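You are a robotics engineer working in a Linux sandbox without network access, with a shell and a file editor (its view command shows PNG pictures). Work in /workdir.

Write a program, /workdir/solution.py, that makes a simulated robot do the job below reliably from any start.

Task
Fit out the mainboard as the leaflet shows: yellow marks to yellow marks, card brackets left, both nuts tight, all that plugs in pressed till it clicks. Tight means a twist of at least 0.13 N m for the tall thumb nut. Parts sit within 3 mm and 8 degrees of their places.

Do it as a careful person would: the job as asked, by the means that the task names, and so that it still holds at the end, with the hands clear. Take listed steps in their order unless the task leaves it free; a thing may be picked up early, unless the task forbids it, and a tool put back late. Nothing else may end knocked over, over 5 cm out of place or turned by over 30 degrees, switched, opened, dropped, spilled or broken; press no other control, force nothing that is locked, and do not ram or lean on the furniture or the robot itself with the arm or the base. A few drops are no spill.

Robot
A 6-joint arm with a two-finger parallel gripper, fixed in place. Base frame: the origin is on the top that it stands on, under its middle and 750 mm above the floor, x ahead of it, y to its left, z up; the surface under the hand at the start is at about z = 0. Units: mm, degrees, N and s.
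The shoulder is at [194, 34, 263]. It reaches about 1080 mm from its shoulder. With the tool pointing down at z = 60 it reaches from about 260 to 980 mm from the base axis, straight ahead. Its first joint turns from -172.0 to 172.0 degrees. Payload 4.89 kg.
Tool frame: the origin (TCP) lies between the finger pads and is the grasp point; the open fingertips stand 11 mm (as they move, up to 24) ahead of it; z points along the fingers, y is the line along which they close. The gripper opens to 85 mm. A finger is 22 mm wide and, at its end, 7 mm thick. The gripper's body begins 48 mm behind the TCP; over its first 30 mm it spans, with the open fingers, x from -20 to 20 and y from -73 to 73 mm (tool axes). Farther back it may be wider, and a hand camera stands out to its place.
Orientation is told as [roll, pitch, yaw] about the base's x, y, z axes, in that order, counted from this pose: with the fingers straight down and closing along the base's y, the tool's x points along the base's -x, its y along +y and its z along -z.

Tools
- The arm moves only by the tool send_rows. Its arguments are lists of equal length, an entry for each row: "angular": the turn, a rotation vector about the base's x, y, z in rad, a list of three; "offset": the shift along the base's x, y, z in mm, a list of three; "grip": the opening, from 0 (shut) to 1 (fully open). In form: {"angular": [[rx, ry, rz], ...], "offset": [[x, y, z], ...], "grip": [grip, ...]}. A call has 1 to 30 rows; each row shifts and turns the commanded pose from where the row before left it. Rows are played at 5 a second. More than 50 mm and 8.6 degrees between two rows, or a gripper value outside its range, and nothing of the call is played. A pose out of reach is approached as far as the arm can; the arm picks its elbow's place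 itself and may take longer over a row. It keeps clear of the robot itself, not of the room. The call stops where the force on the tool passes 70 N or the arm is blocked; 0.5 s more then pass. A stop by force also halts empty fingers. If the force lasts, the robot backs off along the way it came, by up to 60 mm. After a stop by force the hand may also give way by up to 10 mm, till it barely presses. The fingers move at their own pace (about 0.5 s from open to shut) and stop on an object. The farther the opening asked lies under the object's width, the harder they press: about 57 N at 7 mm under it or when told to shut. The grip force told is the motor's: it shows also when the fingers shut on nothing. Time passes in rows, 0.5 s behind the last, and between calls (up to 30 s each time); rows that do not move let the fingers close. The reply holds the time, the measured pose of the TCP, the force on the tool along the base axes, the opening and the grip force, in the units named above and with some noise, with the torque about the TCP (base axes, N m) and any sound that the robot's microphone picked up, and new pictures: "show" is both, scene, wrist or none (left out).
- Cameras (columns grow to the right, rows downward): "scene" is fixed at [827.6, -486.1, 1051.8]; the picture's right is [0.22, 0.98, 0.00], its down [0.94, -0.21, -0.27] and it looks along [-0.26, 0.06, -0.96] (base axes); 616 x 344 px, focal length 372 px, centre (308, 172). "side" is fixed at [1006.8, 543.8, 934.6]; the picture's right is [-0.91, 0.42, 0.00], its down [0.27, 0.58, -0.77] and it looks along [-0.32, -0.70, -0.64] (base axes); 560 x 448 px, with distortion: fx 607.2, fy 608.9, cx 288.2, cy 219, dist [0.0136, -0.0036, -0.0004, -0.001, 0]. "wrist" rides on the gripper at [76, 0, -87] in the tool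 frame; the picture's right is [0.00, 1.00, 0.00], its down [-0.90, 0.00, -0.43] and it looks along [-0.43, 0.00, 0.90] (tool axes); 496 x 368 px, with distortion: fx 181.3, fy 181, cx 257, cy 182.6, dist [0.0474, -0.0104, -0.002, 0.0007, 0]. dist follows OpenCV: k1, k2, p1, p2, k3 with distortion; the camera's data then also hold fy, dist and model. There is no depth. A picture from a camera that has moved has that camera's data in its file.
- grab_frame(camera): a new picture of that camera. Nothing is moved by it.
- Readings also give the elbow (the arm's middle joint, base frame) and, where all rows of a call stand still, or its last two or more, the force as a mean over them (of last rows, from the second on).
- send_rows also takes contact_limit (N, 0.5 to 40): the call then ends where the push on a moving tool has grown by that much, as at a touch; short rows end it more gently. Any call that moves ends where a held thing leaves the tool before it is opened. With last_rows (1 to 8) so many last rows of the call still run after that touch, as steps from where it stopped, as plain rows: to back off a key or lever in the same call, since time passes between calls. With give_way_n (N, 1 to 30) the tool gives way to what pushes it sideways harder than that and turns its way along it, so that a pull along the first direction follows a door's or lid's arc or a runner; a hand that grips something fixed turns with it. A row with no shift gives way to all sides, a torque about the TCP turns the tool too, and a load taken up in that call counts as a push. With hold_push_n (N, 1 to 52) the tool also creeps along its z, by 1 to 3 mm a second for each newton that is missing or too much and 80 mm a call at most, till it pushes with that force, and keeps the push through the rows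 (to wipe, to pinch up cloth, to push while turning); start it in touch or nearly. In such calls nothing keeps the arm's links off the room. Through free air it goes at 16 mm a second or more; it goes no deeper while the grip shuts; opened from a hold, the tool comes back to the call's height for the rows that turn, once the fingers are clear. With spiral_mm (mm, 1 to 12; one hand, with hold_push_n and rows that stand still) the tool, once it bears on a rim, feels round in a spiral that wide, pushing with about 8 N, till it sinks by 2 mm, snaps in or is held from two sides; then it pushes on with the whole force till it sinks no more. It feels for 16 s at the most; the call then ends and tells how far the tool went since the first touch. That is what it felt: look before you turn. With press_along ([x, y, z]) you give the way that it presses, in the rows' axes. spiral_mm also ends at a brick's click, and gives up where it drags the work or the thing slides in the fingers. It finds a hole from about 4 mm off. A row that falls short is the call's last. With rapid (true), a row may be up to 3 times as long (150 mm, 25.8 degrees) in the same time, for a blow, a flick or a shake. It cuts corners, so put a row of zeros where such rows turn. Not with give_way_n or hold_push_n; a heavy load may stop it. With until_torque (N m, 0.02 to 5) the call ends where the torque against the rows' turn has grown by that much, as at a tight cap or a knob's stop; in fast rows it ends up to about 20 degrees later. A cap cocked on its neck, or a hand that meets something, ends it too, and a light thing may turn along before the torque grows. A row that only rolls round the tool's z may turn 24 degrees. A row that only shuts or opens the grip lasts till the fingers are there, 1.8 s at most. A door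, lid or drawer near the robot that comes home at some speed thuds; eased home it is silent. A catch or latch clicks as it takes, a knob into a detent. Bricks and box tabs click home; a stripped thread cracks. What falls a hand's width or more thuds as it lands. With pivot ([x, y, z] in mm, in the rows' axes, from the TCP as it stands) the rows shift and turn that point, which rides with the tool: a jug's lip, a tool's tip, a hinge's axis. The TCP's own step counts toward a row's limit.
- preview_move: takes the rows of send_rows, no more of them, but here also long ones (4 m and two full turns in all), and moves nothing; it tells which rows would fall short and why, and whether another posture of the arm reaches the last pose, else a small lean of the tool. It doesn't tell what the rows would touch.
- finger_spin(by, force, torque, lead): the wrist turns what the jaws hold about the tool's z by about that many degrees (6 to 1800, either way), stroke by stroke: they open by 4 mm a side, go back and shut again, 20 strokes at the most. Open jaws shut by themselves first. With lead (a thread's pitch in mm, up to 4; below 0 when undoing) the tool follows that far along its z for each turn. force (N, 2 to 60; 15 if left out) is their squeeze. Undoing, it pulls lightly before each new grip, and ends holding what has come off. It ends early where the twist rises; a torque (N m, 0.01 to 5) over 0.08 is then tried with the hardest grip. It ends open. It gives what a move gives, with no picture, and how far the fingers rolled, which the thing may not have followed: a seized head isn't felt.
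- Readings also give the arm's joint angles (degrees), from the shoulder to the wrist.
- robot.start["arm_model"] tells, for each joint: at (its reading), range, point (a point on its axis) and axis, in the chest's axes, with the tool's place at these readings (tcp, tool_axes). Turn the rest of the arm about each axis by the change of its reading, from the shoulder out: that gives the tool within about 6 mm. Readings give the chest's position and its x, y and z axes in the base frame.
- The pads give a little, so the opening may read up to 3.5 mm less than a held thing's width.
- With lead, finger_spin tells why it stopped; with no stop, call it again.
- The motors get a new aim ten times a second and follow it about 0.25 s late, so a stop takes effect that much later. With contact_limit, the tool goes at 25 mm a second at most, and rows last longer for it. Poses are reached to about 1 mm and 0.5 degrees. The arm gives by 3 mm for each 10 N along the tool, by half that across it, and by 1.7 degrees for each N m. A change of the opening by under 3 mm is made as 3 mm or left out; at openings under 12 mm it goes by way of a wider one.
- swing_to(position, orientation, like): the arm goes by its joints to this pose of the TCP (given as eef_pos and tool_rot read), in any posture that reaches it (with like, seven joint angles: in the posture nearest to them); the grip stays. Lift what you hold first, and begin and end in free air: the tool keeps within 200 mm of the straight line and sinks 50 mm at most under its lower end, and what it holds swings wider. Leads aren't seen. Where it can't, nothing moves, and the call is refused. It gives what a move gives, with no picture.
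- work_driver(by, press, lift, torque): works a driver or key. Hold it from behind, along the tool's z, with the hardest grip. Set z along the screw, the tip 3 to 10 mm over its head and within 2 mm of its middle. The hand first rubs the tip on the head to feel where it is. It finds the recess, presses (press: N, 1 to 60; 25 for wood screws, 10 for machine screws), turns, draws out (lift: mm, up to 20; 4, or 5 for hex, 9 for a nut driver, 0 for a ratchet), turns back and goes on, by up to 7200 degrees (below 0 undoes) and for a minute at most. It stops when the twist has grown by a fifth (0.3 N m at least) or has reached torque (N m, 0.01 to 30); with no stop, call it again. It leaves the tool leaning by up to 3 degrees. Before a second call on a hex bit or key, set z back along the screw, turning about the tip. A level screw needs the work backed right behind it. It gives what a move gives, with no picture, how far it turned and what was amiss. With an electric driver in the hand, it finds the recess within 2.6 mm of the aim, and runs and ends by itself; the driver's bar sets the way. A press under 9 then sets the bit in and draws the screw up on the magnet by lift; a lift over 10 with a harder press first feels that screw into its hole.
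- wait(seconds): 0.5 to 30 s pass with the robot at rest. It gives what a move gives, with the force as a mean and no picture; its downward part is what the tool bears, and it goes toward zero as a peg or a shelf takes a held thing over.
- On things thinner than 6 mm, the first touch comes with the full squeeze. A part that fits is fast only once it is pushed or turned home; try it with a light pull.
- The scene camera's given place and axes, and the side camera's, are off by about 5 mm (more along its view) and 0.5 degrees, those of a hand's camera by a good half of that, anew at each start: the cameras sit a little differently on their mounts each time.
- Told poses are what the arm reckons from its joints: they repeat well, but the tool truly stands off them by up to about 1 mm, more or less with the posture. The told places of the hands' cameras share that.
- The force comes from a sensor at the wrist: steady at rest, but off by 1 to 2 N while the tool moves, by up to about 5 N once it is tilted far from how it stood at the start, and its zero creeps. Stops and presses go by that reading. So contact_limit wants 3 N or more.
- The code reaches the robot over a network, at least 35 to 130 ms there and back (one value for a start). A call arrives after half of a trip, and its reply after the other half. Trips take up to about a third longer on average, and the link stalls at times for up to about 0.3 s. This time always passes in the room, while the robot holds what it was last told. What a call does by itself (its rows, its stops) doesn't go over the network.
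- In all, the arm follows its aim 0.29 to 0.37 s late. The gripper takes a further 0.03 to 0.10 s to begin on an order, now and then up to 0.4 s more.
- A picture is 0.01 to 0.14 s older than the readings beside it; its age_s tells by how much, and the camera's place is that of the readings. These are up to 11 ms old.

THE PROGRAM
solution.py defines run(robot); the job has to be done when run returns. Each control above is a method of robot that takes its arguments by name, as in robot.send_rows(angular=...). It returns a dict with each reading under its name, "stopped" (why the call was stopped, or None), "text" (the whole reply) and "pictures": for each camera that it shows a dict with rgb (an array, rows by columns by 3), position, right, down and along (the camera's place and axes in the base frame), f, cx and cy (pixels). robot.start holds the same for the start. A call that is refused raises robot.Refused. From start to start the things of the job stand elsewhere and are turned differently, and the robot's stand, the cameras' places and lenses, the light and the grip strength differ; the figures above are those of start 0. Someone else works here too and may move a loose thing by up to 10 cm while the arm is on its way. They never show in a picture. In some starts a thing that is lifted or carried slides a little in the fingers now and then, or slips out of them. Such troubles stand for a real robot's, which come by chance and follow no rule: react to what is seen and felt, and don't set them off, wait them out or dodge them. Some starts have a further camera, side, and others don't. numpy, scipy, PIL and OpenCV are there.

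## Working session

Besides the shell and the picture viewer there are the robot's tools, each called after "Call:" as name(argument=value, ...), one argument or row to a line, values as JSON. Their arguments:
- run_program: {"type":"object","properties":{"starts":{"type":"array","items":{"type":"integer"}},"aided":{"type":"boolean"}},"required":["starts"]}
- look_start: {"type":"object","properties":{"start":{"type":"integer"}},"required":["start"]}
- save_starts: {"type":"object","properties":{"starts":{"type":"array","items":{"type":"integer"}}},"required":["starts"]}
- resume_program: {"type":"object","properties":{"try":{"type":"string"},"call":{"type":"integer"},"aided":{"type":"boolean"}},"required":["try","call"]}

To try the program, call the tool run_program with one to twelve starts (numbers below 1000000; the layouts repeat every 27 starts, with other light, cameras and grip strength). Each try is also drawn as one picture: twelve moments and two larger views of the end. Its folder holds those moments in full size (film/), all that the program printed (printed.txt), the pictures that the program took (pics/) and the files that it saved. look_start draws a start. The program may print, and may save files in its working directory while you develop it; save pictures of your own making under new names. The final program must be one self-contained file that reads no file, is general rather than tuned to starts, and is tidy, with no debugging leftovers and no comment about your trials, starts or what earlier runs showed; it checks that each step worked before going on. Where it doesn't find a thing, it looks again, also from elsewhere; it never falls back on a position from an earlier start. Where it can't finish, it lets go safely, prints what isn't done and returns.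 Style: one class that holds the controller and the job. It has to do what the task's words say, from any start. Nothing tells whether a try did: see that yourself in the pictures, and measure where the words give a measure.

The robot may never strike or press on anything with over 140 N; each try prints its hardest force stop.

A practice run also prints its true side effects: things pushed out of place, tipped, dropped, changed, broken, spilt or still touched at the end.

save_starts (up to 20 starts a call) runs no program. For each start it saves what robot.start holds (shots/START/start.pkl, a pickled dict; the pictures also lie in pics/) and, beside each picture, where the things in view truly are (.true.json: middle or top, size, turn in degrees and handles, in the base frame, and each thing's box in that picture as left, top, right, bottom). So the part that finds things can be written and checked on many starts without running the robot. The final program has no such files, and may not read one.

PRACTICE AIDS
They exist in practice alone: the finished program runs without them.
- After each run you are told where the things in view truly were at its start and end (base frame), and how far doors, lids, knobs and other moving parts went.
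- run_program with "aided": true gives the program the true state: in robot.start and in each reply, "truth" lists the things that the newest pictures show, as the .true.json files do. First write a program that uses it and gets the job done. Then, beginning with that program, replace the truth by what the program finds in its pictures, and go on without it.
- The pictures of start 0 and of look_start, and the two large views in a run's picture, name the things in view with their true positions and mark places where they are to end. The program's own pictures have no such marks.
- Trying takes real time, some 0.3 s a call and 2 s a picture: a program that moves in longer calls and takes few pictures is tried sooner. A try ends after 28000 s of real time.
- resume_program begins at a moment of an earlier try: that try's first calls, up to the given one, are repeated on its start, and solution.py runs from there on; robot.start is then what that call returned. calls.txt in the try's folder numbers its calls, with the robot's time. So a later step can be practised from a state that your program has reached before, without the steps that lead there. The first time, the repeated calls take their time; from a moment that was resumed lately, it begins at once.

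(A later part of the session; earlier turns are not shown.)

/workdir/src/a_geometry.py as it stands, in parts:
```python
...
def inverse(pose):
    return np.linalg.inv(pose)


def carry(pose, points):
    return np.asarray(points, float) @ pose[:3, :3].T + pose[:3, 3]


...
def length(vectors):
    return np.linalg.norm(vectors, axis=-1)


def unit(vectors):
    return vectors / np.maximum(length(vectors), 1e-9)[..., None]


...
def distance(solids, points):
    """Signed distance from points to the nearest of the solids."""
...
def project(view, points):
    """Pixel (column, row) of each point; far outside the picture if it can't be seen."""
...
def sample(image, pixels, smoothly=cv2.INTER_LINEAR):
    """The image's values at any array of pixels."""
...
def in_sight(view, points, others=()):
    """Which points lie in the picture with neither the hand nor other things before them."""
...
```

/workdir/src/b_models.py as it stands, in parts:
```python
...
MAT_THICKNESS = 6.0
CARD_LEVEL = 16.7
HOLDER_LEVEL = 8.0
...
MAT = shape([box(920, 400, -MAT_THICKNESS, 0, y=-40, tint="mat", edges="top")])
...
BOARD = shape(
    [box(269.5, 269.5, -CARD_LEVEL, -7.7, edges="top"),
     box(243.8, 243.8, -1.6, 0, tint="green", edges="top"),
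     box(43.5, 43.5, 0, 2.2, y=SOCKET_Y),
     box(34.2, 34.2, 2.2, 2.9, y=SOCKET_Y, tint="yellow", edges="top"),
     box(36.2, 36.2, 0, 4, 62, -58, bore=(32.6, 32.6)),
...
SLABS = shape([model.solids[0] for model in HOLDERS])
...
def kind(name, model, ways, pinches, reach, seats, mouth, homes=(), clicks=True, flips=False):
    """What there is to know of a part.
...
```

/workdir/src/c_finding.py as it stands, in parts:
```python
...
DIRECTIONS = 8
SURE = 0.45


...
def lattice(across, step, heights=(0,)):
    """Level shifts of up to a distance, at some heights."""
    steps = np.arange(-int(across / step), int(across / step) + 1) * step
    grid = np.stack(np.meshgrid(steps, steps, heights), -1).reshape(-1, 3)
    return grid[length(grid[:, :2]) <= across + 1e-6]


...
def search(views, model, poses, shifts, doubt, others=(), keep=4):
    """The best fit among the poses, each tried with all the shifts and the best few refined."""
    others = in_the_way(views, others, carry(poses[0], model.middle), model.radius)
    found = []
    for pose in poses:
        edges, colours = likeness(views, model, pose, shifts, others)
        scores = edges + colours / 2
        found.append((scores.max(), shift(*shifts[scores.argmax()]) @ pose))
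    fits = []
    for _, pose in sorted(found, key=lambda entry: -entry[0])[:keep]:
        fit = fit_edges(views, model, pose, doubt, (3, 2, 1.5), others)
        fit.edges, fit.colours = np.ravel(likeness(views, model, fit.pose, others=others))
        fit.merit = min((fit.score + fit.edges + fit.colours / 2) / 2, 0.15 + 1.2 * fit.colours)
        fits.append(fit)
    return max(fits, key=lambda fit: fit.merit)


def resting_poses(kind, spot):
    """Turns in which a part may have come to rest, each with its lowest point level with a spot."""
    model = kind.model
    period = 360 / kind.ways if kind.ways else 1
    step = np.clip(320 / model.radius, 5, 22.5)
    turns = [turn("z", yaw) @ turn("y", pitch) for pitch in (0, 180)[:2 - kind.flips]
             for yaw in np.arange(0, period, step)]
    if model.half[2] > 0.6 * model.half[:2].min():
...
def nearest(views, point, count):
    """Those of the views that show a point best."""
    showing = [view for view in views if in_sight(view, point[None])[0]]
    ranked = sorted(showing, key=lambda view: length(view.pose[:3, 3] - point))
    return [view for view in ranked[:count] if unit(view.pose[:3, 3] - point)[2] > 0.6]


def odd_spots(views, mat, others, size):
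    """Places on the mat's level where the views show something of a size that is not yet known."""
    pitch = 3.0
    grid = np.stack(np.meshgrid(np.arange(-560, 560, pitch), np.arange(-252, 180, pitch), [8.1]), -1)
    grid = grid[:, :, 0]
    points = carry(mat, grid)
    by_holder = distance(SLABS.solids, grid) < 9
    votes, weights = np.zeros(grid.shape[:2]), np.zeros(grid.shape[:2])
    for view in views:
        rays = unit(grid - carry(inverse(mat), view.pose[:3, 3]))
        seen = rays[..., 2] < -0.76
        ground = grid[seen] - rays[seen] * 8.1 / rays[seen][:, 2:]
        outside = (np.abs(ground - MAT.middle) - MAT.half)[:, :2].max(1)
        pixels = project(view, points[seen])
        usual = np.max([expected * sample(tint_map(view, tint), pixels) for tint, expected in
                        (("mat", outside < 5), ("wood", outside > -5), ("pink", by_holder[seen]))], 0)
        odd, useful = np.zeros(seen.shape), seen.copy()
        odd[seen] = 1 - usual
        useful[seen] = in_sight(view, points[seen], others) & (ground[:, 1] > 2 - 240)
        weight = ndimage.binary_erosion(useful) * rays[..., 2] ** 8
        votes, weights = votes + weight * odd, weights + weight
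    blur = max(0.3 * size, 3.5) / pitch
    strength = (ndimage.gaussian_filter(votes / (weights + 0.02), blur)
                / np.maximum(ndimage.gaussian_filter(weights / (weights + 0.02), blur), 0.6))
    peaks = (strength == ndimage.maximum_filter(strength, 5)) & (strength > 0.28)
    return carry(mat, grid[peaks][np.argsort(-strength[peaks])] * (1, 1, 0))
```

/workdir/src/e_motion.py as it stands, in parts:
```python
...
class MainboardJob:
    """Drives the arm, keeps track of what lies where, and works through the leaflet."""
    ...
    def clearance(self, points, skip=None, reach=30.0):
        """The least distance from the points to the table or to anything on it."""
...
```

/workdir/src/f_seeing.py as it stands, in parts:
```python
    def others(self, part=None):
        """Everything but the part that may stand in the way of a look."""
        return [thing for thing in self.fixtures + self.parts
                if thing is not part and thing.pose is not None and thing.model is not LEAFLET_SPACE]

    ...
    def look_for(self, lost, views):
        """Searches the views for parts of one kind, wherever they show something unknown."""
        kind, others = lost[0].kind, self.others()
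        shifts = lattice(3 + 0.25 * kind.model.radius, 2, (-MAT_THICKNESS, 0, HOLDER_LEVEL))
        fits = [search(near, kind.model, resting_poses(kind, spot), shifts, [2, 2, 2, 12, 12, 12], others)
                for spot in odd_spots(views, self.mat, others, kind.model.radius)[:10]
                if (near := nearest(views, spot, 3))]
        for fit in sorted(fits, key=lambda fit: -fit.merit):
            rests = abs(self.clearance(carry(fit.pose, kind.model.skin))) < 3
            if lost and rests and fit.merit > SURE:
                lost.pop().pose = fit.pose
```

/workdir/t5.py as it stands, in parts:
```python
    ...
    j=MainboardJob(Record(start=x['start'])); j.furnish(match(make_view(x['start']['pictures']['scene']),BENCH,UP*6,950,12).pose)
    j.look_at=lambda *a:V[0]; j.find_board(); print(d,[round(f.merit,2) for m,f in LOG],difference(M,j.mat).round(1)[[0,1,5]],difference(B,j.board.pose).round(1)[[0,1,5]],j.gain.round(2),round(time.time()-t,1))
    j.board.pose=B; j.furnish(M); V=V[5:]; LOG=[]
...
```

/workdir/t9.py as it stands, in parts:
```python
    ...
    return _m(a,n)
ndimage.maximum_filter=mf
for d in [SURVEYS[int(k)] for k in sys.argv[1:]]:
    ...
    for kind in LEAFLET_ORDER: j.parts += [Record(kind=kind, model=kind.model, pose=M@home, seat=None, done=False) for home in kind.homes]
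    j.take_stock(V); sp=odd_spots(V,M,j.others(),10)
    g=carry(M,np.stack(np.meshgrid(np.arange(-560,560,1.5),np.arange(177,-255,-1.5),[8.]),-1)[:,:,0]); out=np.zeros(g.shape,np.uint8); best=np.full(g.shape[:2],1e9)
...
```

View /workdir/v/a.png

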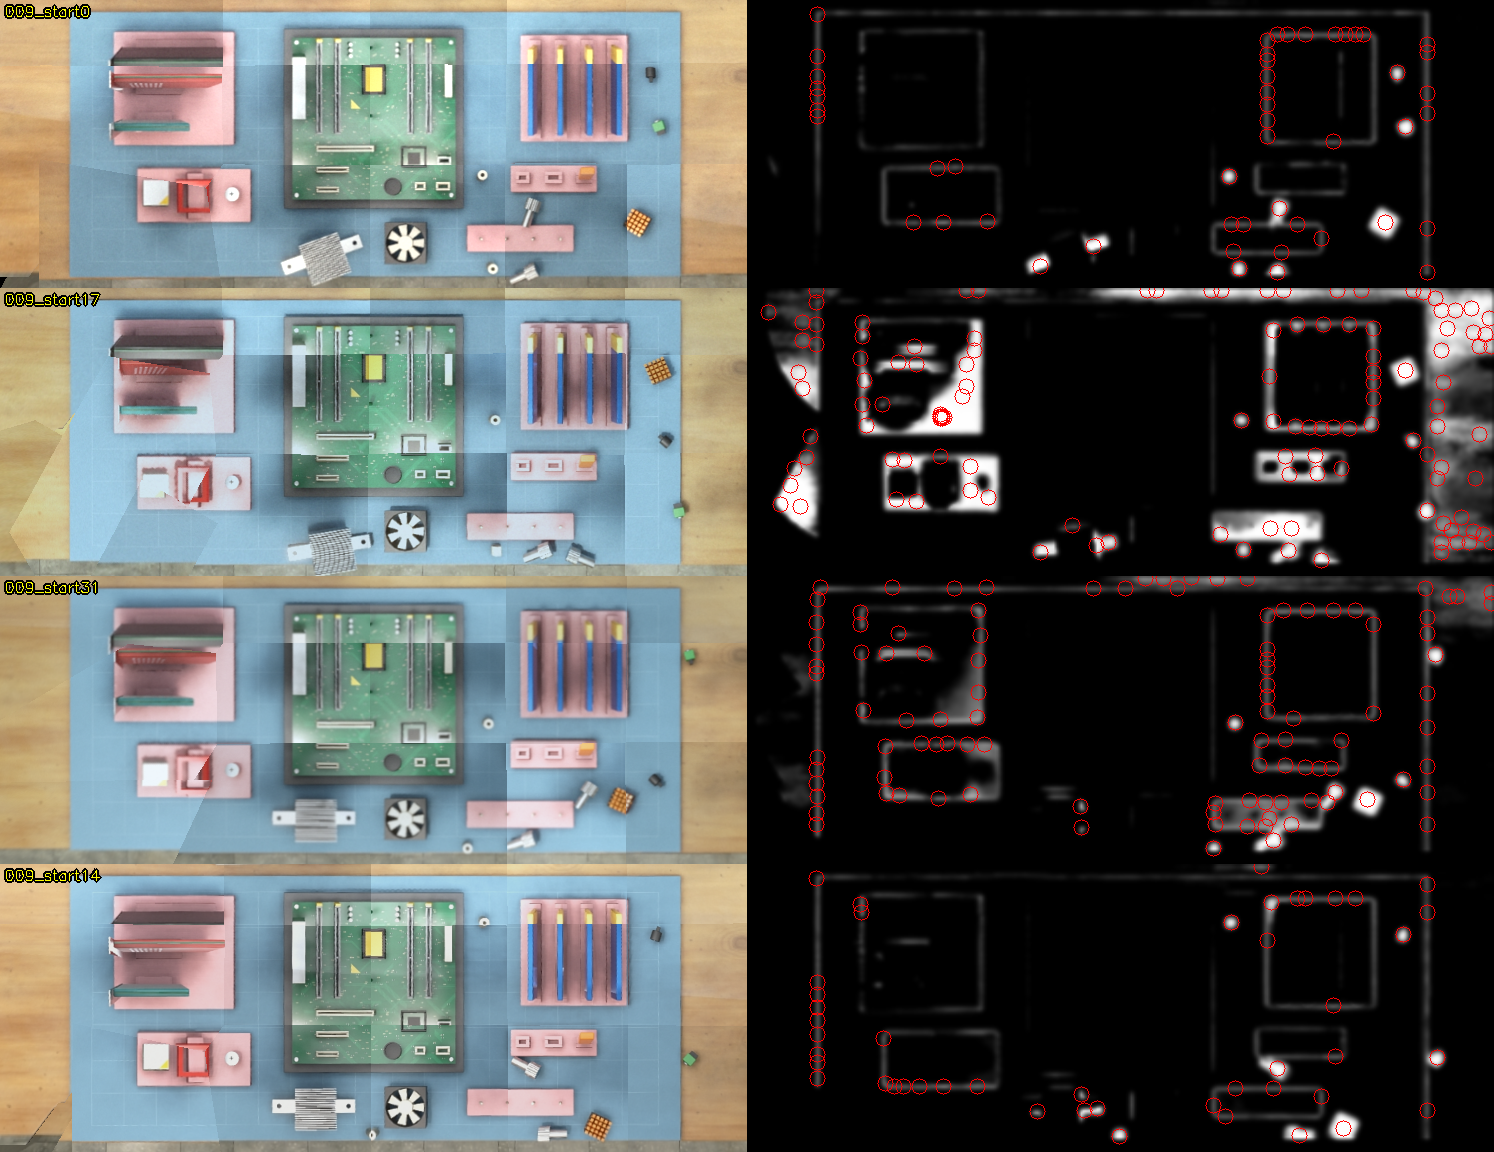

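```bash
cd /workdir; python - <<'E'
s=open('src/c_finding.py').read()
s=s[:s.index("def odd_spots(")]+'''def oddness(colours, surface):
    """How little each colour looks like those on a surface near it, shadows allowed for."""
    total = colours.sum(-1, keepdims=True) + 30
    looks = np.float32(np.concatenate([colours / total / 0.035, np.log(total) / 0.6], -1))
    usual = overall = np.median(looks[surface], 0)
    for _ in range(2):
        plain = np.float32(surface & (length(looks - usual) < 1.2))
        usual = ((cv2.GaussianBlur(looks * plain[..., None], (0, 0), 8) + 0.02 * overall)
                 / (cv2.GaussianBlur(plain, (0, 0), 8)[..., None] + 0.02))
    return np.clip(2 * length(looks - usual) - 1, 0, 1)


def odd_map(views, mat, board, others):
    """A grid over table, mat, holders and board, and how far the views show unknown things there."""
    steps = np.arange(-560, 560, MAP_PITCH), np.arange(-252, 180, MAP_PITCH)
    grid = np.stack(np.meshgrid(*steps, [HOLDER_LEVEL + 0.1]), -1)[:, :, 0]
    on_holder = distance(SLABS.solids, grid) < 0.5
    on_board = np.abs(carry(inverse(board) @ mat, grid)[..., :2]).max(-1) < BOARD.solids[1].half[0]
    grid[on_board, 2] = CARD_LEVEL + 3
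    points = carry(mat, grid)
    votes, weights = np.zeros(on_board.shape), np.zeros(on_board.shape)
    for view in views:
        rays = unit(grid - carry(inverse(mat), view.pose[:3, 3]))
        ground = grid - rays * grid[..., 2:] / rays[..., 2:]
        beyond = (np.abs(ground - MAT.middle) - MAT.half)[..., :2]
        seen = (rays[..., 2] < -0.76) & ((beyond[..., 1] < -1) | (ground[..., 1] > 0))
        seen[seen] = in_sight(view, points[seen], others)
        if not seen.any():
            continue
        window = ndimage.find_objects(seen.astype(int))[0]
        seen, off_mat = seen[window], beyond[window].max(-1) > 0
        colours, odd = sample(view.image, project(view, points[window])), np.ones(seen.shape)
        bare = ~on_holder[window] & ~on_board[window]
        for surface in (on_holder[window], on_board[window], bare & off_mat, bare & ~off_mat):
            if (surface & seen).sum() > 60:
                near = ndimage.binary_dilation(surface, iterations=2)
                odd[near] = np.minimum(odd, oddness(colours, surface & seen))[near]
            else:
                seen &= ~surface
        weight = ndimage.binary_erosion(seen) * rays[window][..., 2] ** 8
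        votes[window] += weight * ndimage.grey_opening(odd * seen, 2)
        weights[window] += weight
    points[..., 2] = np.where(on_board, board[2, 3] + MAT_THICKNESS, mat[2, 3])
    return points, votes / (weights + 0.03)


def odd_spots(points, odd, size):
    """The places on such a grid that may hold a thing of a size, the likeliest first."""
    strength = ndimage.gaussian_filter(odd, max(0.3 * size, 3.5) / MAP_PITCH)
    peaks = (strength == ndimage.maximum_filter(strength, 7)) & (strength > 0.16)
    return points[peaks][np.argsort(-strength[peaks])]
'''
s=s.replace("SURE = 0.45\n","MAP_PITCH = 2.5\nSURE = 0.45\n")
open('src/c_finding.py','w').write(s)
s=open('src/f_seeing.py').read()
s=s.replace('''lattice(3 + 0.25 * kind.model.radius, 2,''','''lattice(min(4 + 0.4 * kind.model.radius, 24), 2,''')
s=s.replace('''        fits = [search(near, kind.model, resting''','''        spots = odd_spots(*odd_map(views, self.mat, self.board.pose, others), kind.model.radius)
        fits = [search(near, kind.model, resting''')
s=s.replace('''for spot in odd_spots(views, self.mat, others, kind.model.radius)[:10]
                if (near''','''for spot in spots[:10] if (near''')
s=s.replace("skin))) < 3","skin))) < 2.2")
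open('src/f_seeing.py','w').write(s)
s=open('t9.py').read()
s=s.replace("sp=odd_spots(V,M,j.others(),10)","t=time.time(); P,S=odd_map(V,M,B,j.others()); print(time.time()-t); sp=odd_spots(P,S,10)").replace("ndimage.maximum_filter=mf","j0=MainboardJob.look_for\nMainboardJob.look_for=lambda s,l,v: j0(s,l,v) if l[0].model.radius>30 else None")
open('t9.py','w').write(s)
E
timeout 500 python t9.py 3 7 10 12
```

```text
1.136258840560913
1.1028344631195068
1.0998947620391846
1.2260961532592773
```

View /workdir/v/a.png

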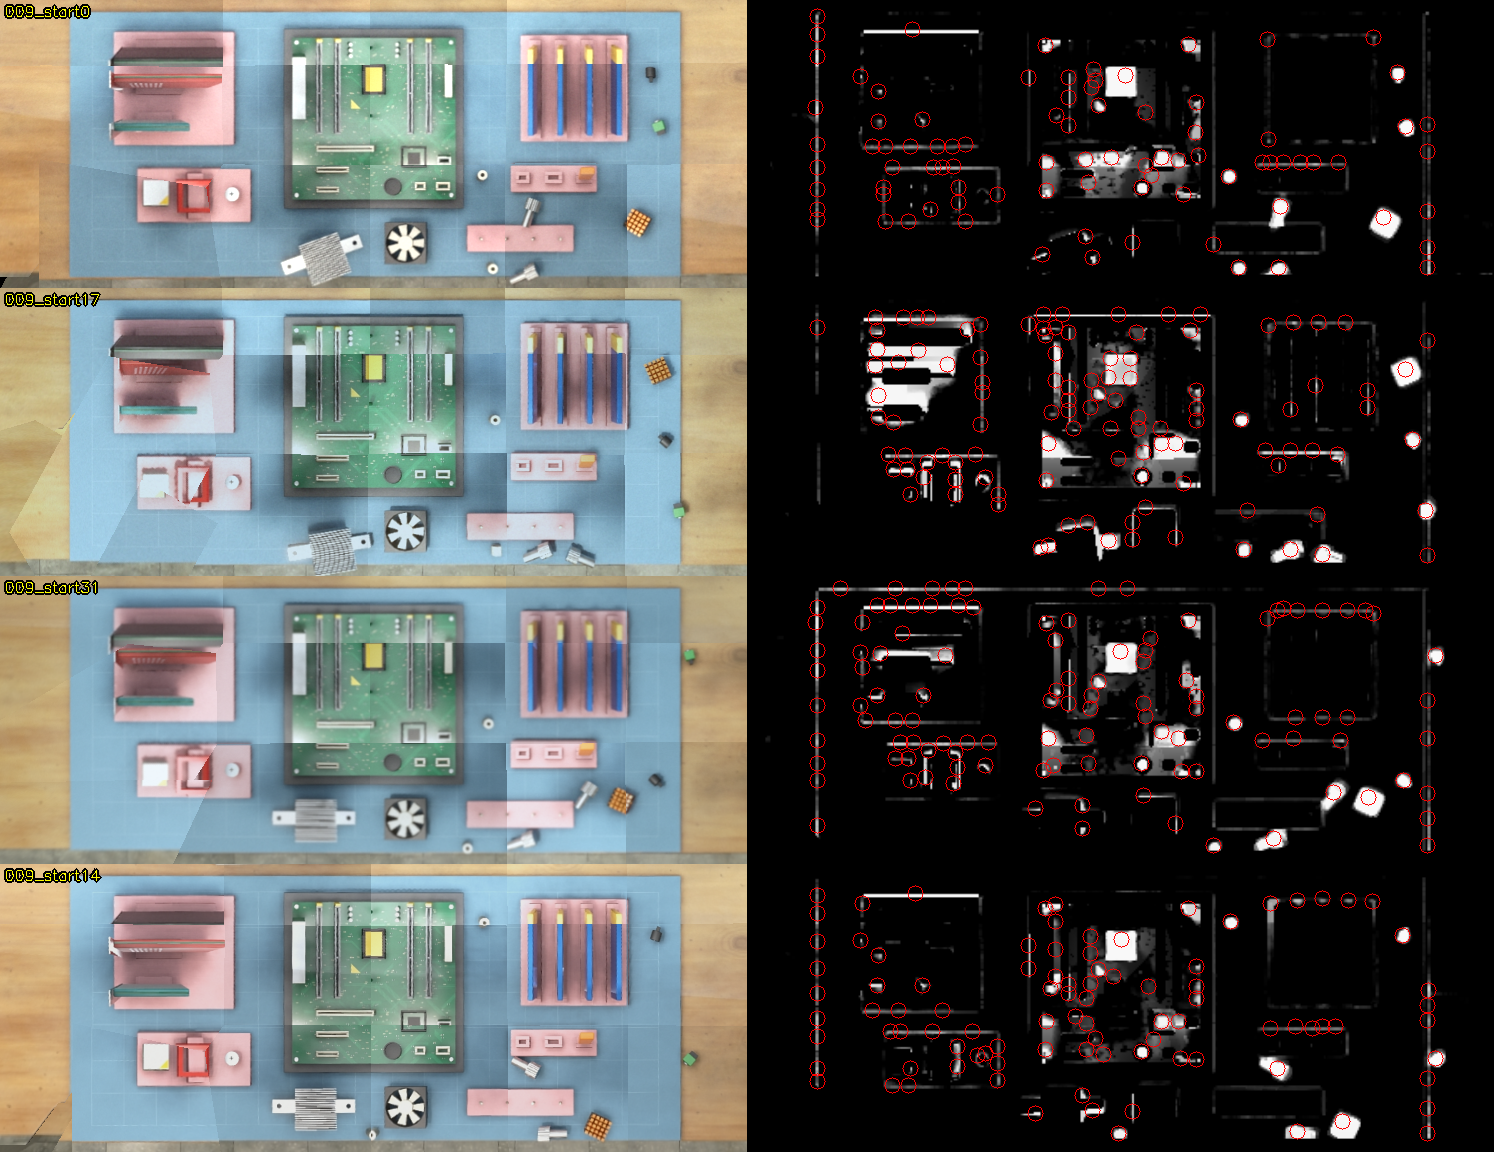

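```bash
cd /workdir; python - <<'E'
s=open('src/c_finding.py').read()
s=s.replace("ndimage.grey_opening(odd * seen, 2)","ndimage.grey_opening(odd * seen, 3)")
s=s.replace("    return points, votes / (weights + 0.03)","    return points, votes / (weights + 0.03) * np.where(on_board, 0.3, np.where(on_holder, 0.6, 1))")
s=s.replace("strength > 0.16","strength > 0.12")
open('src/c_finding.py','w').write(s)
s=open('src/f_seeing.py').read()
s=s[:s.index("        spots = odd_spots(")]+'''        fits = []
        for spot in odd_spots(*odd_map(views, self.mat, self.board.pose, others), kind.model.radius)[:16]:
            if lost and (near := nearest(views, spot, 3)):
                fit = search(near, kind.model, resting_poses(kind, spot), shifts, [2, 2, 2, 12, 12, 12],
                             others, keep=6)
                fits.append(fit)
                if fit.merit > SURE + 0.15 and self.rests(kind.model, fit.pose):
                    lost.pop().pose = fit.pose
        for fit in sorted(fits, key=lambda fit: -fit.merit):
            if lost and fit.merit > SURE and self.rests(kind.model, fit.pose):
                lost.pop().pose = fit.pose

    def rests(self, model, pose, skip=None):
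        """Whether a part would neither hover nor stick in anything."""
        return abs(self.clearance(carry(pose, model.skin), skip)) < 2.2
'''
open('src/f_seeing.py','w').write(s)
E
sed -i 's/\[round(f.merit,2) for m,f in LOG\]/*[round(f.merit,2) for m,f in LOG]/' t5.py
export OMP_NUM_THREADS=1 OPENBLAS_NUM_THREADS=1; (timeout 570 python -u t5.py 0 7 v/a.png > tmp/o1 2>&1 & timeout 570 python -u t5.py 7 13 v/b.png > tmp/o2 2>&1; wait); cat tmp/o1 tmp/o2 | sed 's/(0\.[0-9,.-]*)//g; s/\[ */[/g; s/  */ /g' | grep -v -e chips -e power -e beepe
```

```text
008_start1 0.63 0.7 [4.3 -1.5 0. ] [4.3 -1.2 0.1] [1.01 1.04 1.03] 5.2
 thumb 13 17s *0.60[315 -216 10]L91 0.58[239 -172 18]L90 0.57[-55 -190 5]L88
 space 2 2s *0.75[104 -167 6]L2 *0.70[144 -221 7]L0
 lost [] 31
008_start3 0.58 0.68 [0.4 3.8 0.3] [0.9 2.3 0.3] [1.08 1.05 1.04] 5.2
 thumb 16 19s *0.58[261 -138 10]L89 *0.55[318 -209 11]L89 0.54[-54 -189 7]L85
 space 2 2s *0.79[192 73 7]L0 *0.72[118 -204 7]L1
 lost [] 32
008_start10 0.61 0.71 [-0.4 1.6 -0.1] [-0.3 -0.3 -0.1] [0.99 0.99 0.99] 4.6
 heat 1 4s *0.64[-73 -203 16]L1
 thumb 16 20s *0.67[240 -180 28]L0 0.56[311 -169 10]L89 0.50[-91 -186 14]L4
 space 3 2s *0.71[190 -196 15]L1 *0.71[103 -210 7]L1 0.54[313 -182 17]L70
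 lost [] 39
009_start0 0.59 0.69 [-1.3 2.9 -0. ] [-0.9 1.5 -0.1] [1.14 1.17 1.14] 4.6
 heat 1 5s *0.64[-78 -204 16]L2
 thumb 16 20s 0.53[-46 -196 5]L94 *0.48[235 -141 11]L87 *0.47[226 -232 9]L91
 space 2 2s *0.74[162 -86 7]L1 *0.70[177 -224 7]L1
 lost [] 38
009_start5 0.62 0.63 [1.4 0.1 -0.1] [0.7 -0.2 -0.2] [1.04 1.02 0.99] 4.7
 thumb 16 22s *0.53[312 -183 12]L96 *0.51[246 -139 13]L72 0.49[-132 -187 7]L67
 space 6 3s *0.70[163 -93 7]L1 *0.65[203 -194 15]L2 0.38[-132 -181 9]L60
 lost [] 37
009_start12 0.56 0.68 [1.5 0.5 -0.2] [2.1 -1.2 -0.1] [0.92 0.96 0.99] 4.4
 thumb 16 19s *0.60[243 -216 10]L88 0.59[272 -163 18]L91 0.47[-53 -181 15]L69
 space 16 5s *0.70[157 -197 15]L0 0.46[8 -236 18]L113 0.39[261 -158 17]L75
 lost [] 35
009_start13 0.62 0.64 [-0.6 -0.4 -0.3] [-1.4 0.1 -0.5] [1.38 1.29 1.25] 4.5
 thumb 16 19s *0.58[304 -205 11]L91 0.56[-54 -190 5]L93 *0.55[218 -141 12]L97
 space 2 2s *0.73[195 -1 7]L2 *0.69[177 -42 7]L2
 lost [] 32
009_start17 0.49 0.63 [-1.7 1.3 -0. ] [-2.6 2.2 -0.1] [0.82 0.89 0.93] 5.2
 heat 1 5s *0.62[-67 -212 15]L1
 thumb 16 21s *0.62[246 -220 10]L91 0.54[-30 -207 4]L97 0.54[310 -227 10]L90
 space 4 2s *0.67[181 -20 7]L0 *0.66[184 -217 7]L79 0.54[-22 -208 2]L69
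 lost [] 42
009_start20 0.55 0.69 [0.1 -2.1 -0. ] [1.1 -3.4 -0.1] [0.87 0.95 0.97] 4.5
 fan 1 3s *0.62[75 -201 9]L1
 thumb 3 5s *0.61[228 -123 10]L86 *0.61[283 -222 10]L90 0.41[455 17 6]L66
 space 2 2s *0.71[187 127 7]L1 *0.69[159 86 7]L1
 lost [] 21
009_start25 0.58 0.65 [-0.6 -6. 0.6] [-1.7 -4.9 0.4] [1. 1.02 1.04] 4.5
 fan 1 3s *0.66[36 -194 9]L1
 thumb 16 20s *0.59[234 -220 21]L179 *0.59[296 -200 14]L101 0.55[-55 -190 5]L90
 space 3 2s *0.72[170 -34 7]L0 *0.66[166 -172 15]L0 0.11[-64 -166 9]L68
 lost [] 36
009_start31 0.57 0.61 [-2.8 -4.2 0.2] [-4.2 -3.3 -0.1] [0.95 0.97 0.99] 4.6
 thumb 16 20s 0.54[-56 -190 5]L86 *0.50[222 -221 10]L92 *0.48[316 -153 10]L92
 space 2 2s *0.68[171 -43 7]L1 *0.61[140 -229 7]L1
 lost [] 47
009_start34 0.57 0.63 [0.7 -1.7 0. ] [1.1 -3.1 -0. ] [0.94 0.99 1. ] 5.1
 thumb 16 22s *0.56[285 -150 13]L97 0.47[-52 -181 14]L69 0.44[242 -225 10]L97
 space 3 2s *0.71[198 91 7]L2 *0.66[188 -147 7]L2 0.51[247 -212 18]L104
 lost ['thumb nut'] 39
009_start14 0.53 0.63 [6.6 -3.6 0.6] [8. -1.3 0.3] [0.9 0.91 0.9 ] 4.6
 thumb 16 21s *0.60[229 -126 10]L91 *0.56[269 -227 10]L90 0.52[-130 -187 5]L105
 space 3 2s *0.71[165 91 7]L1 *0.60[-2 -227 7]L1 0.17[474 -117 3]L71
 lost [] 35
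```

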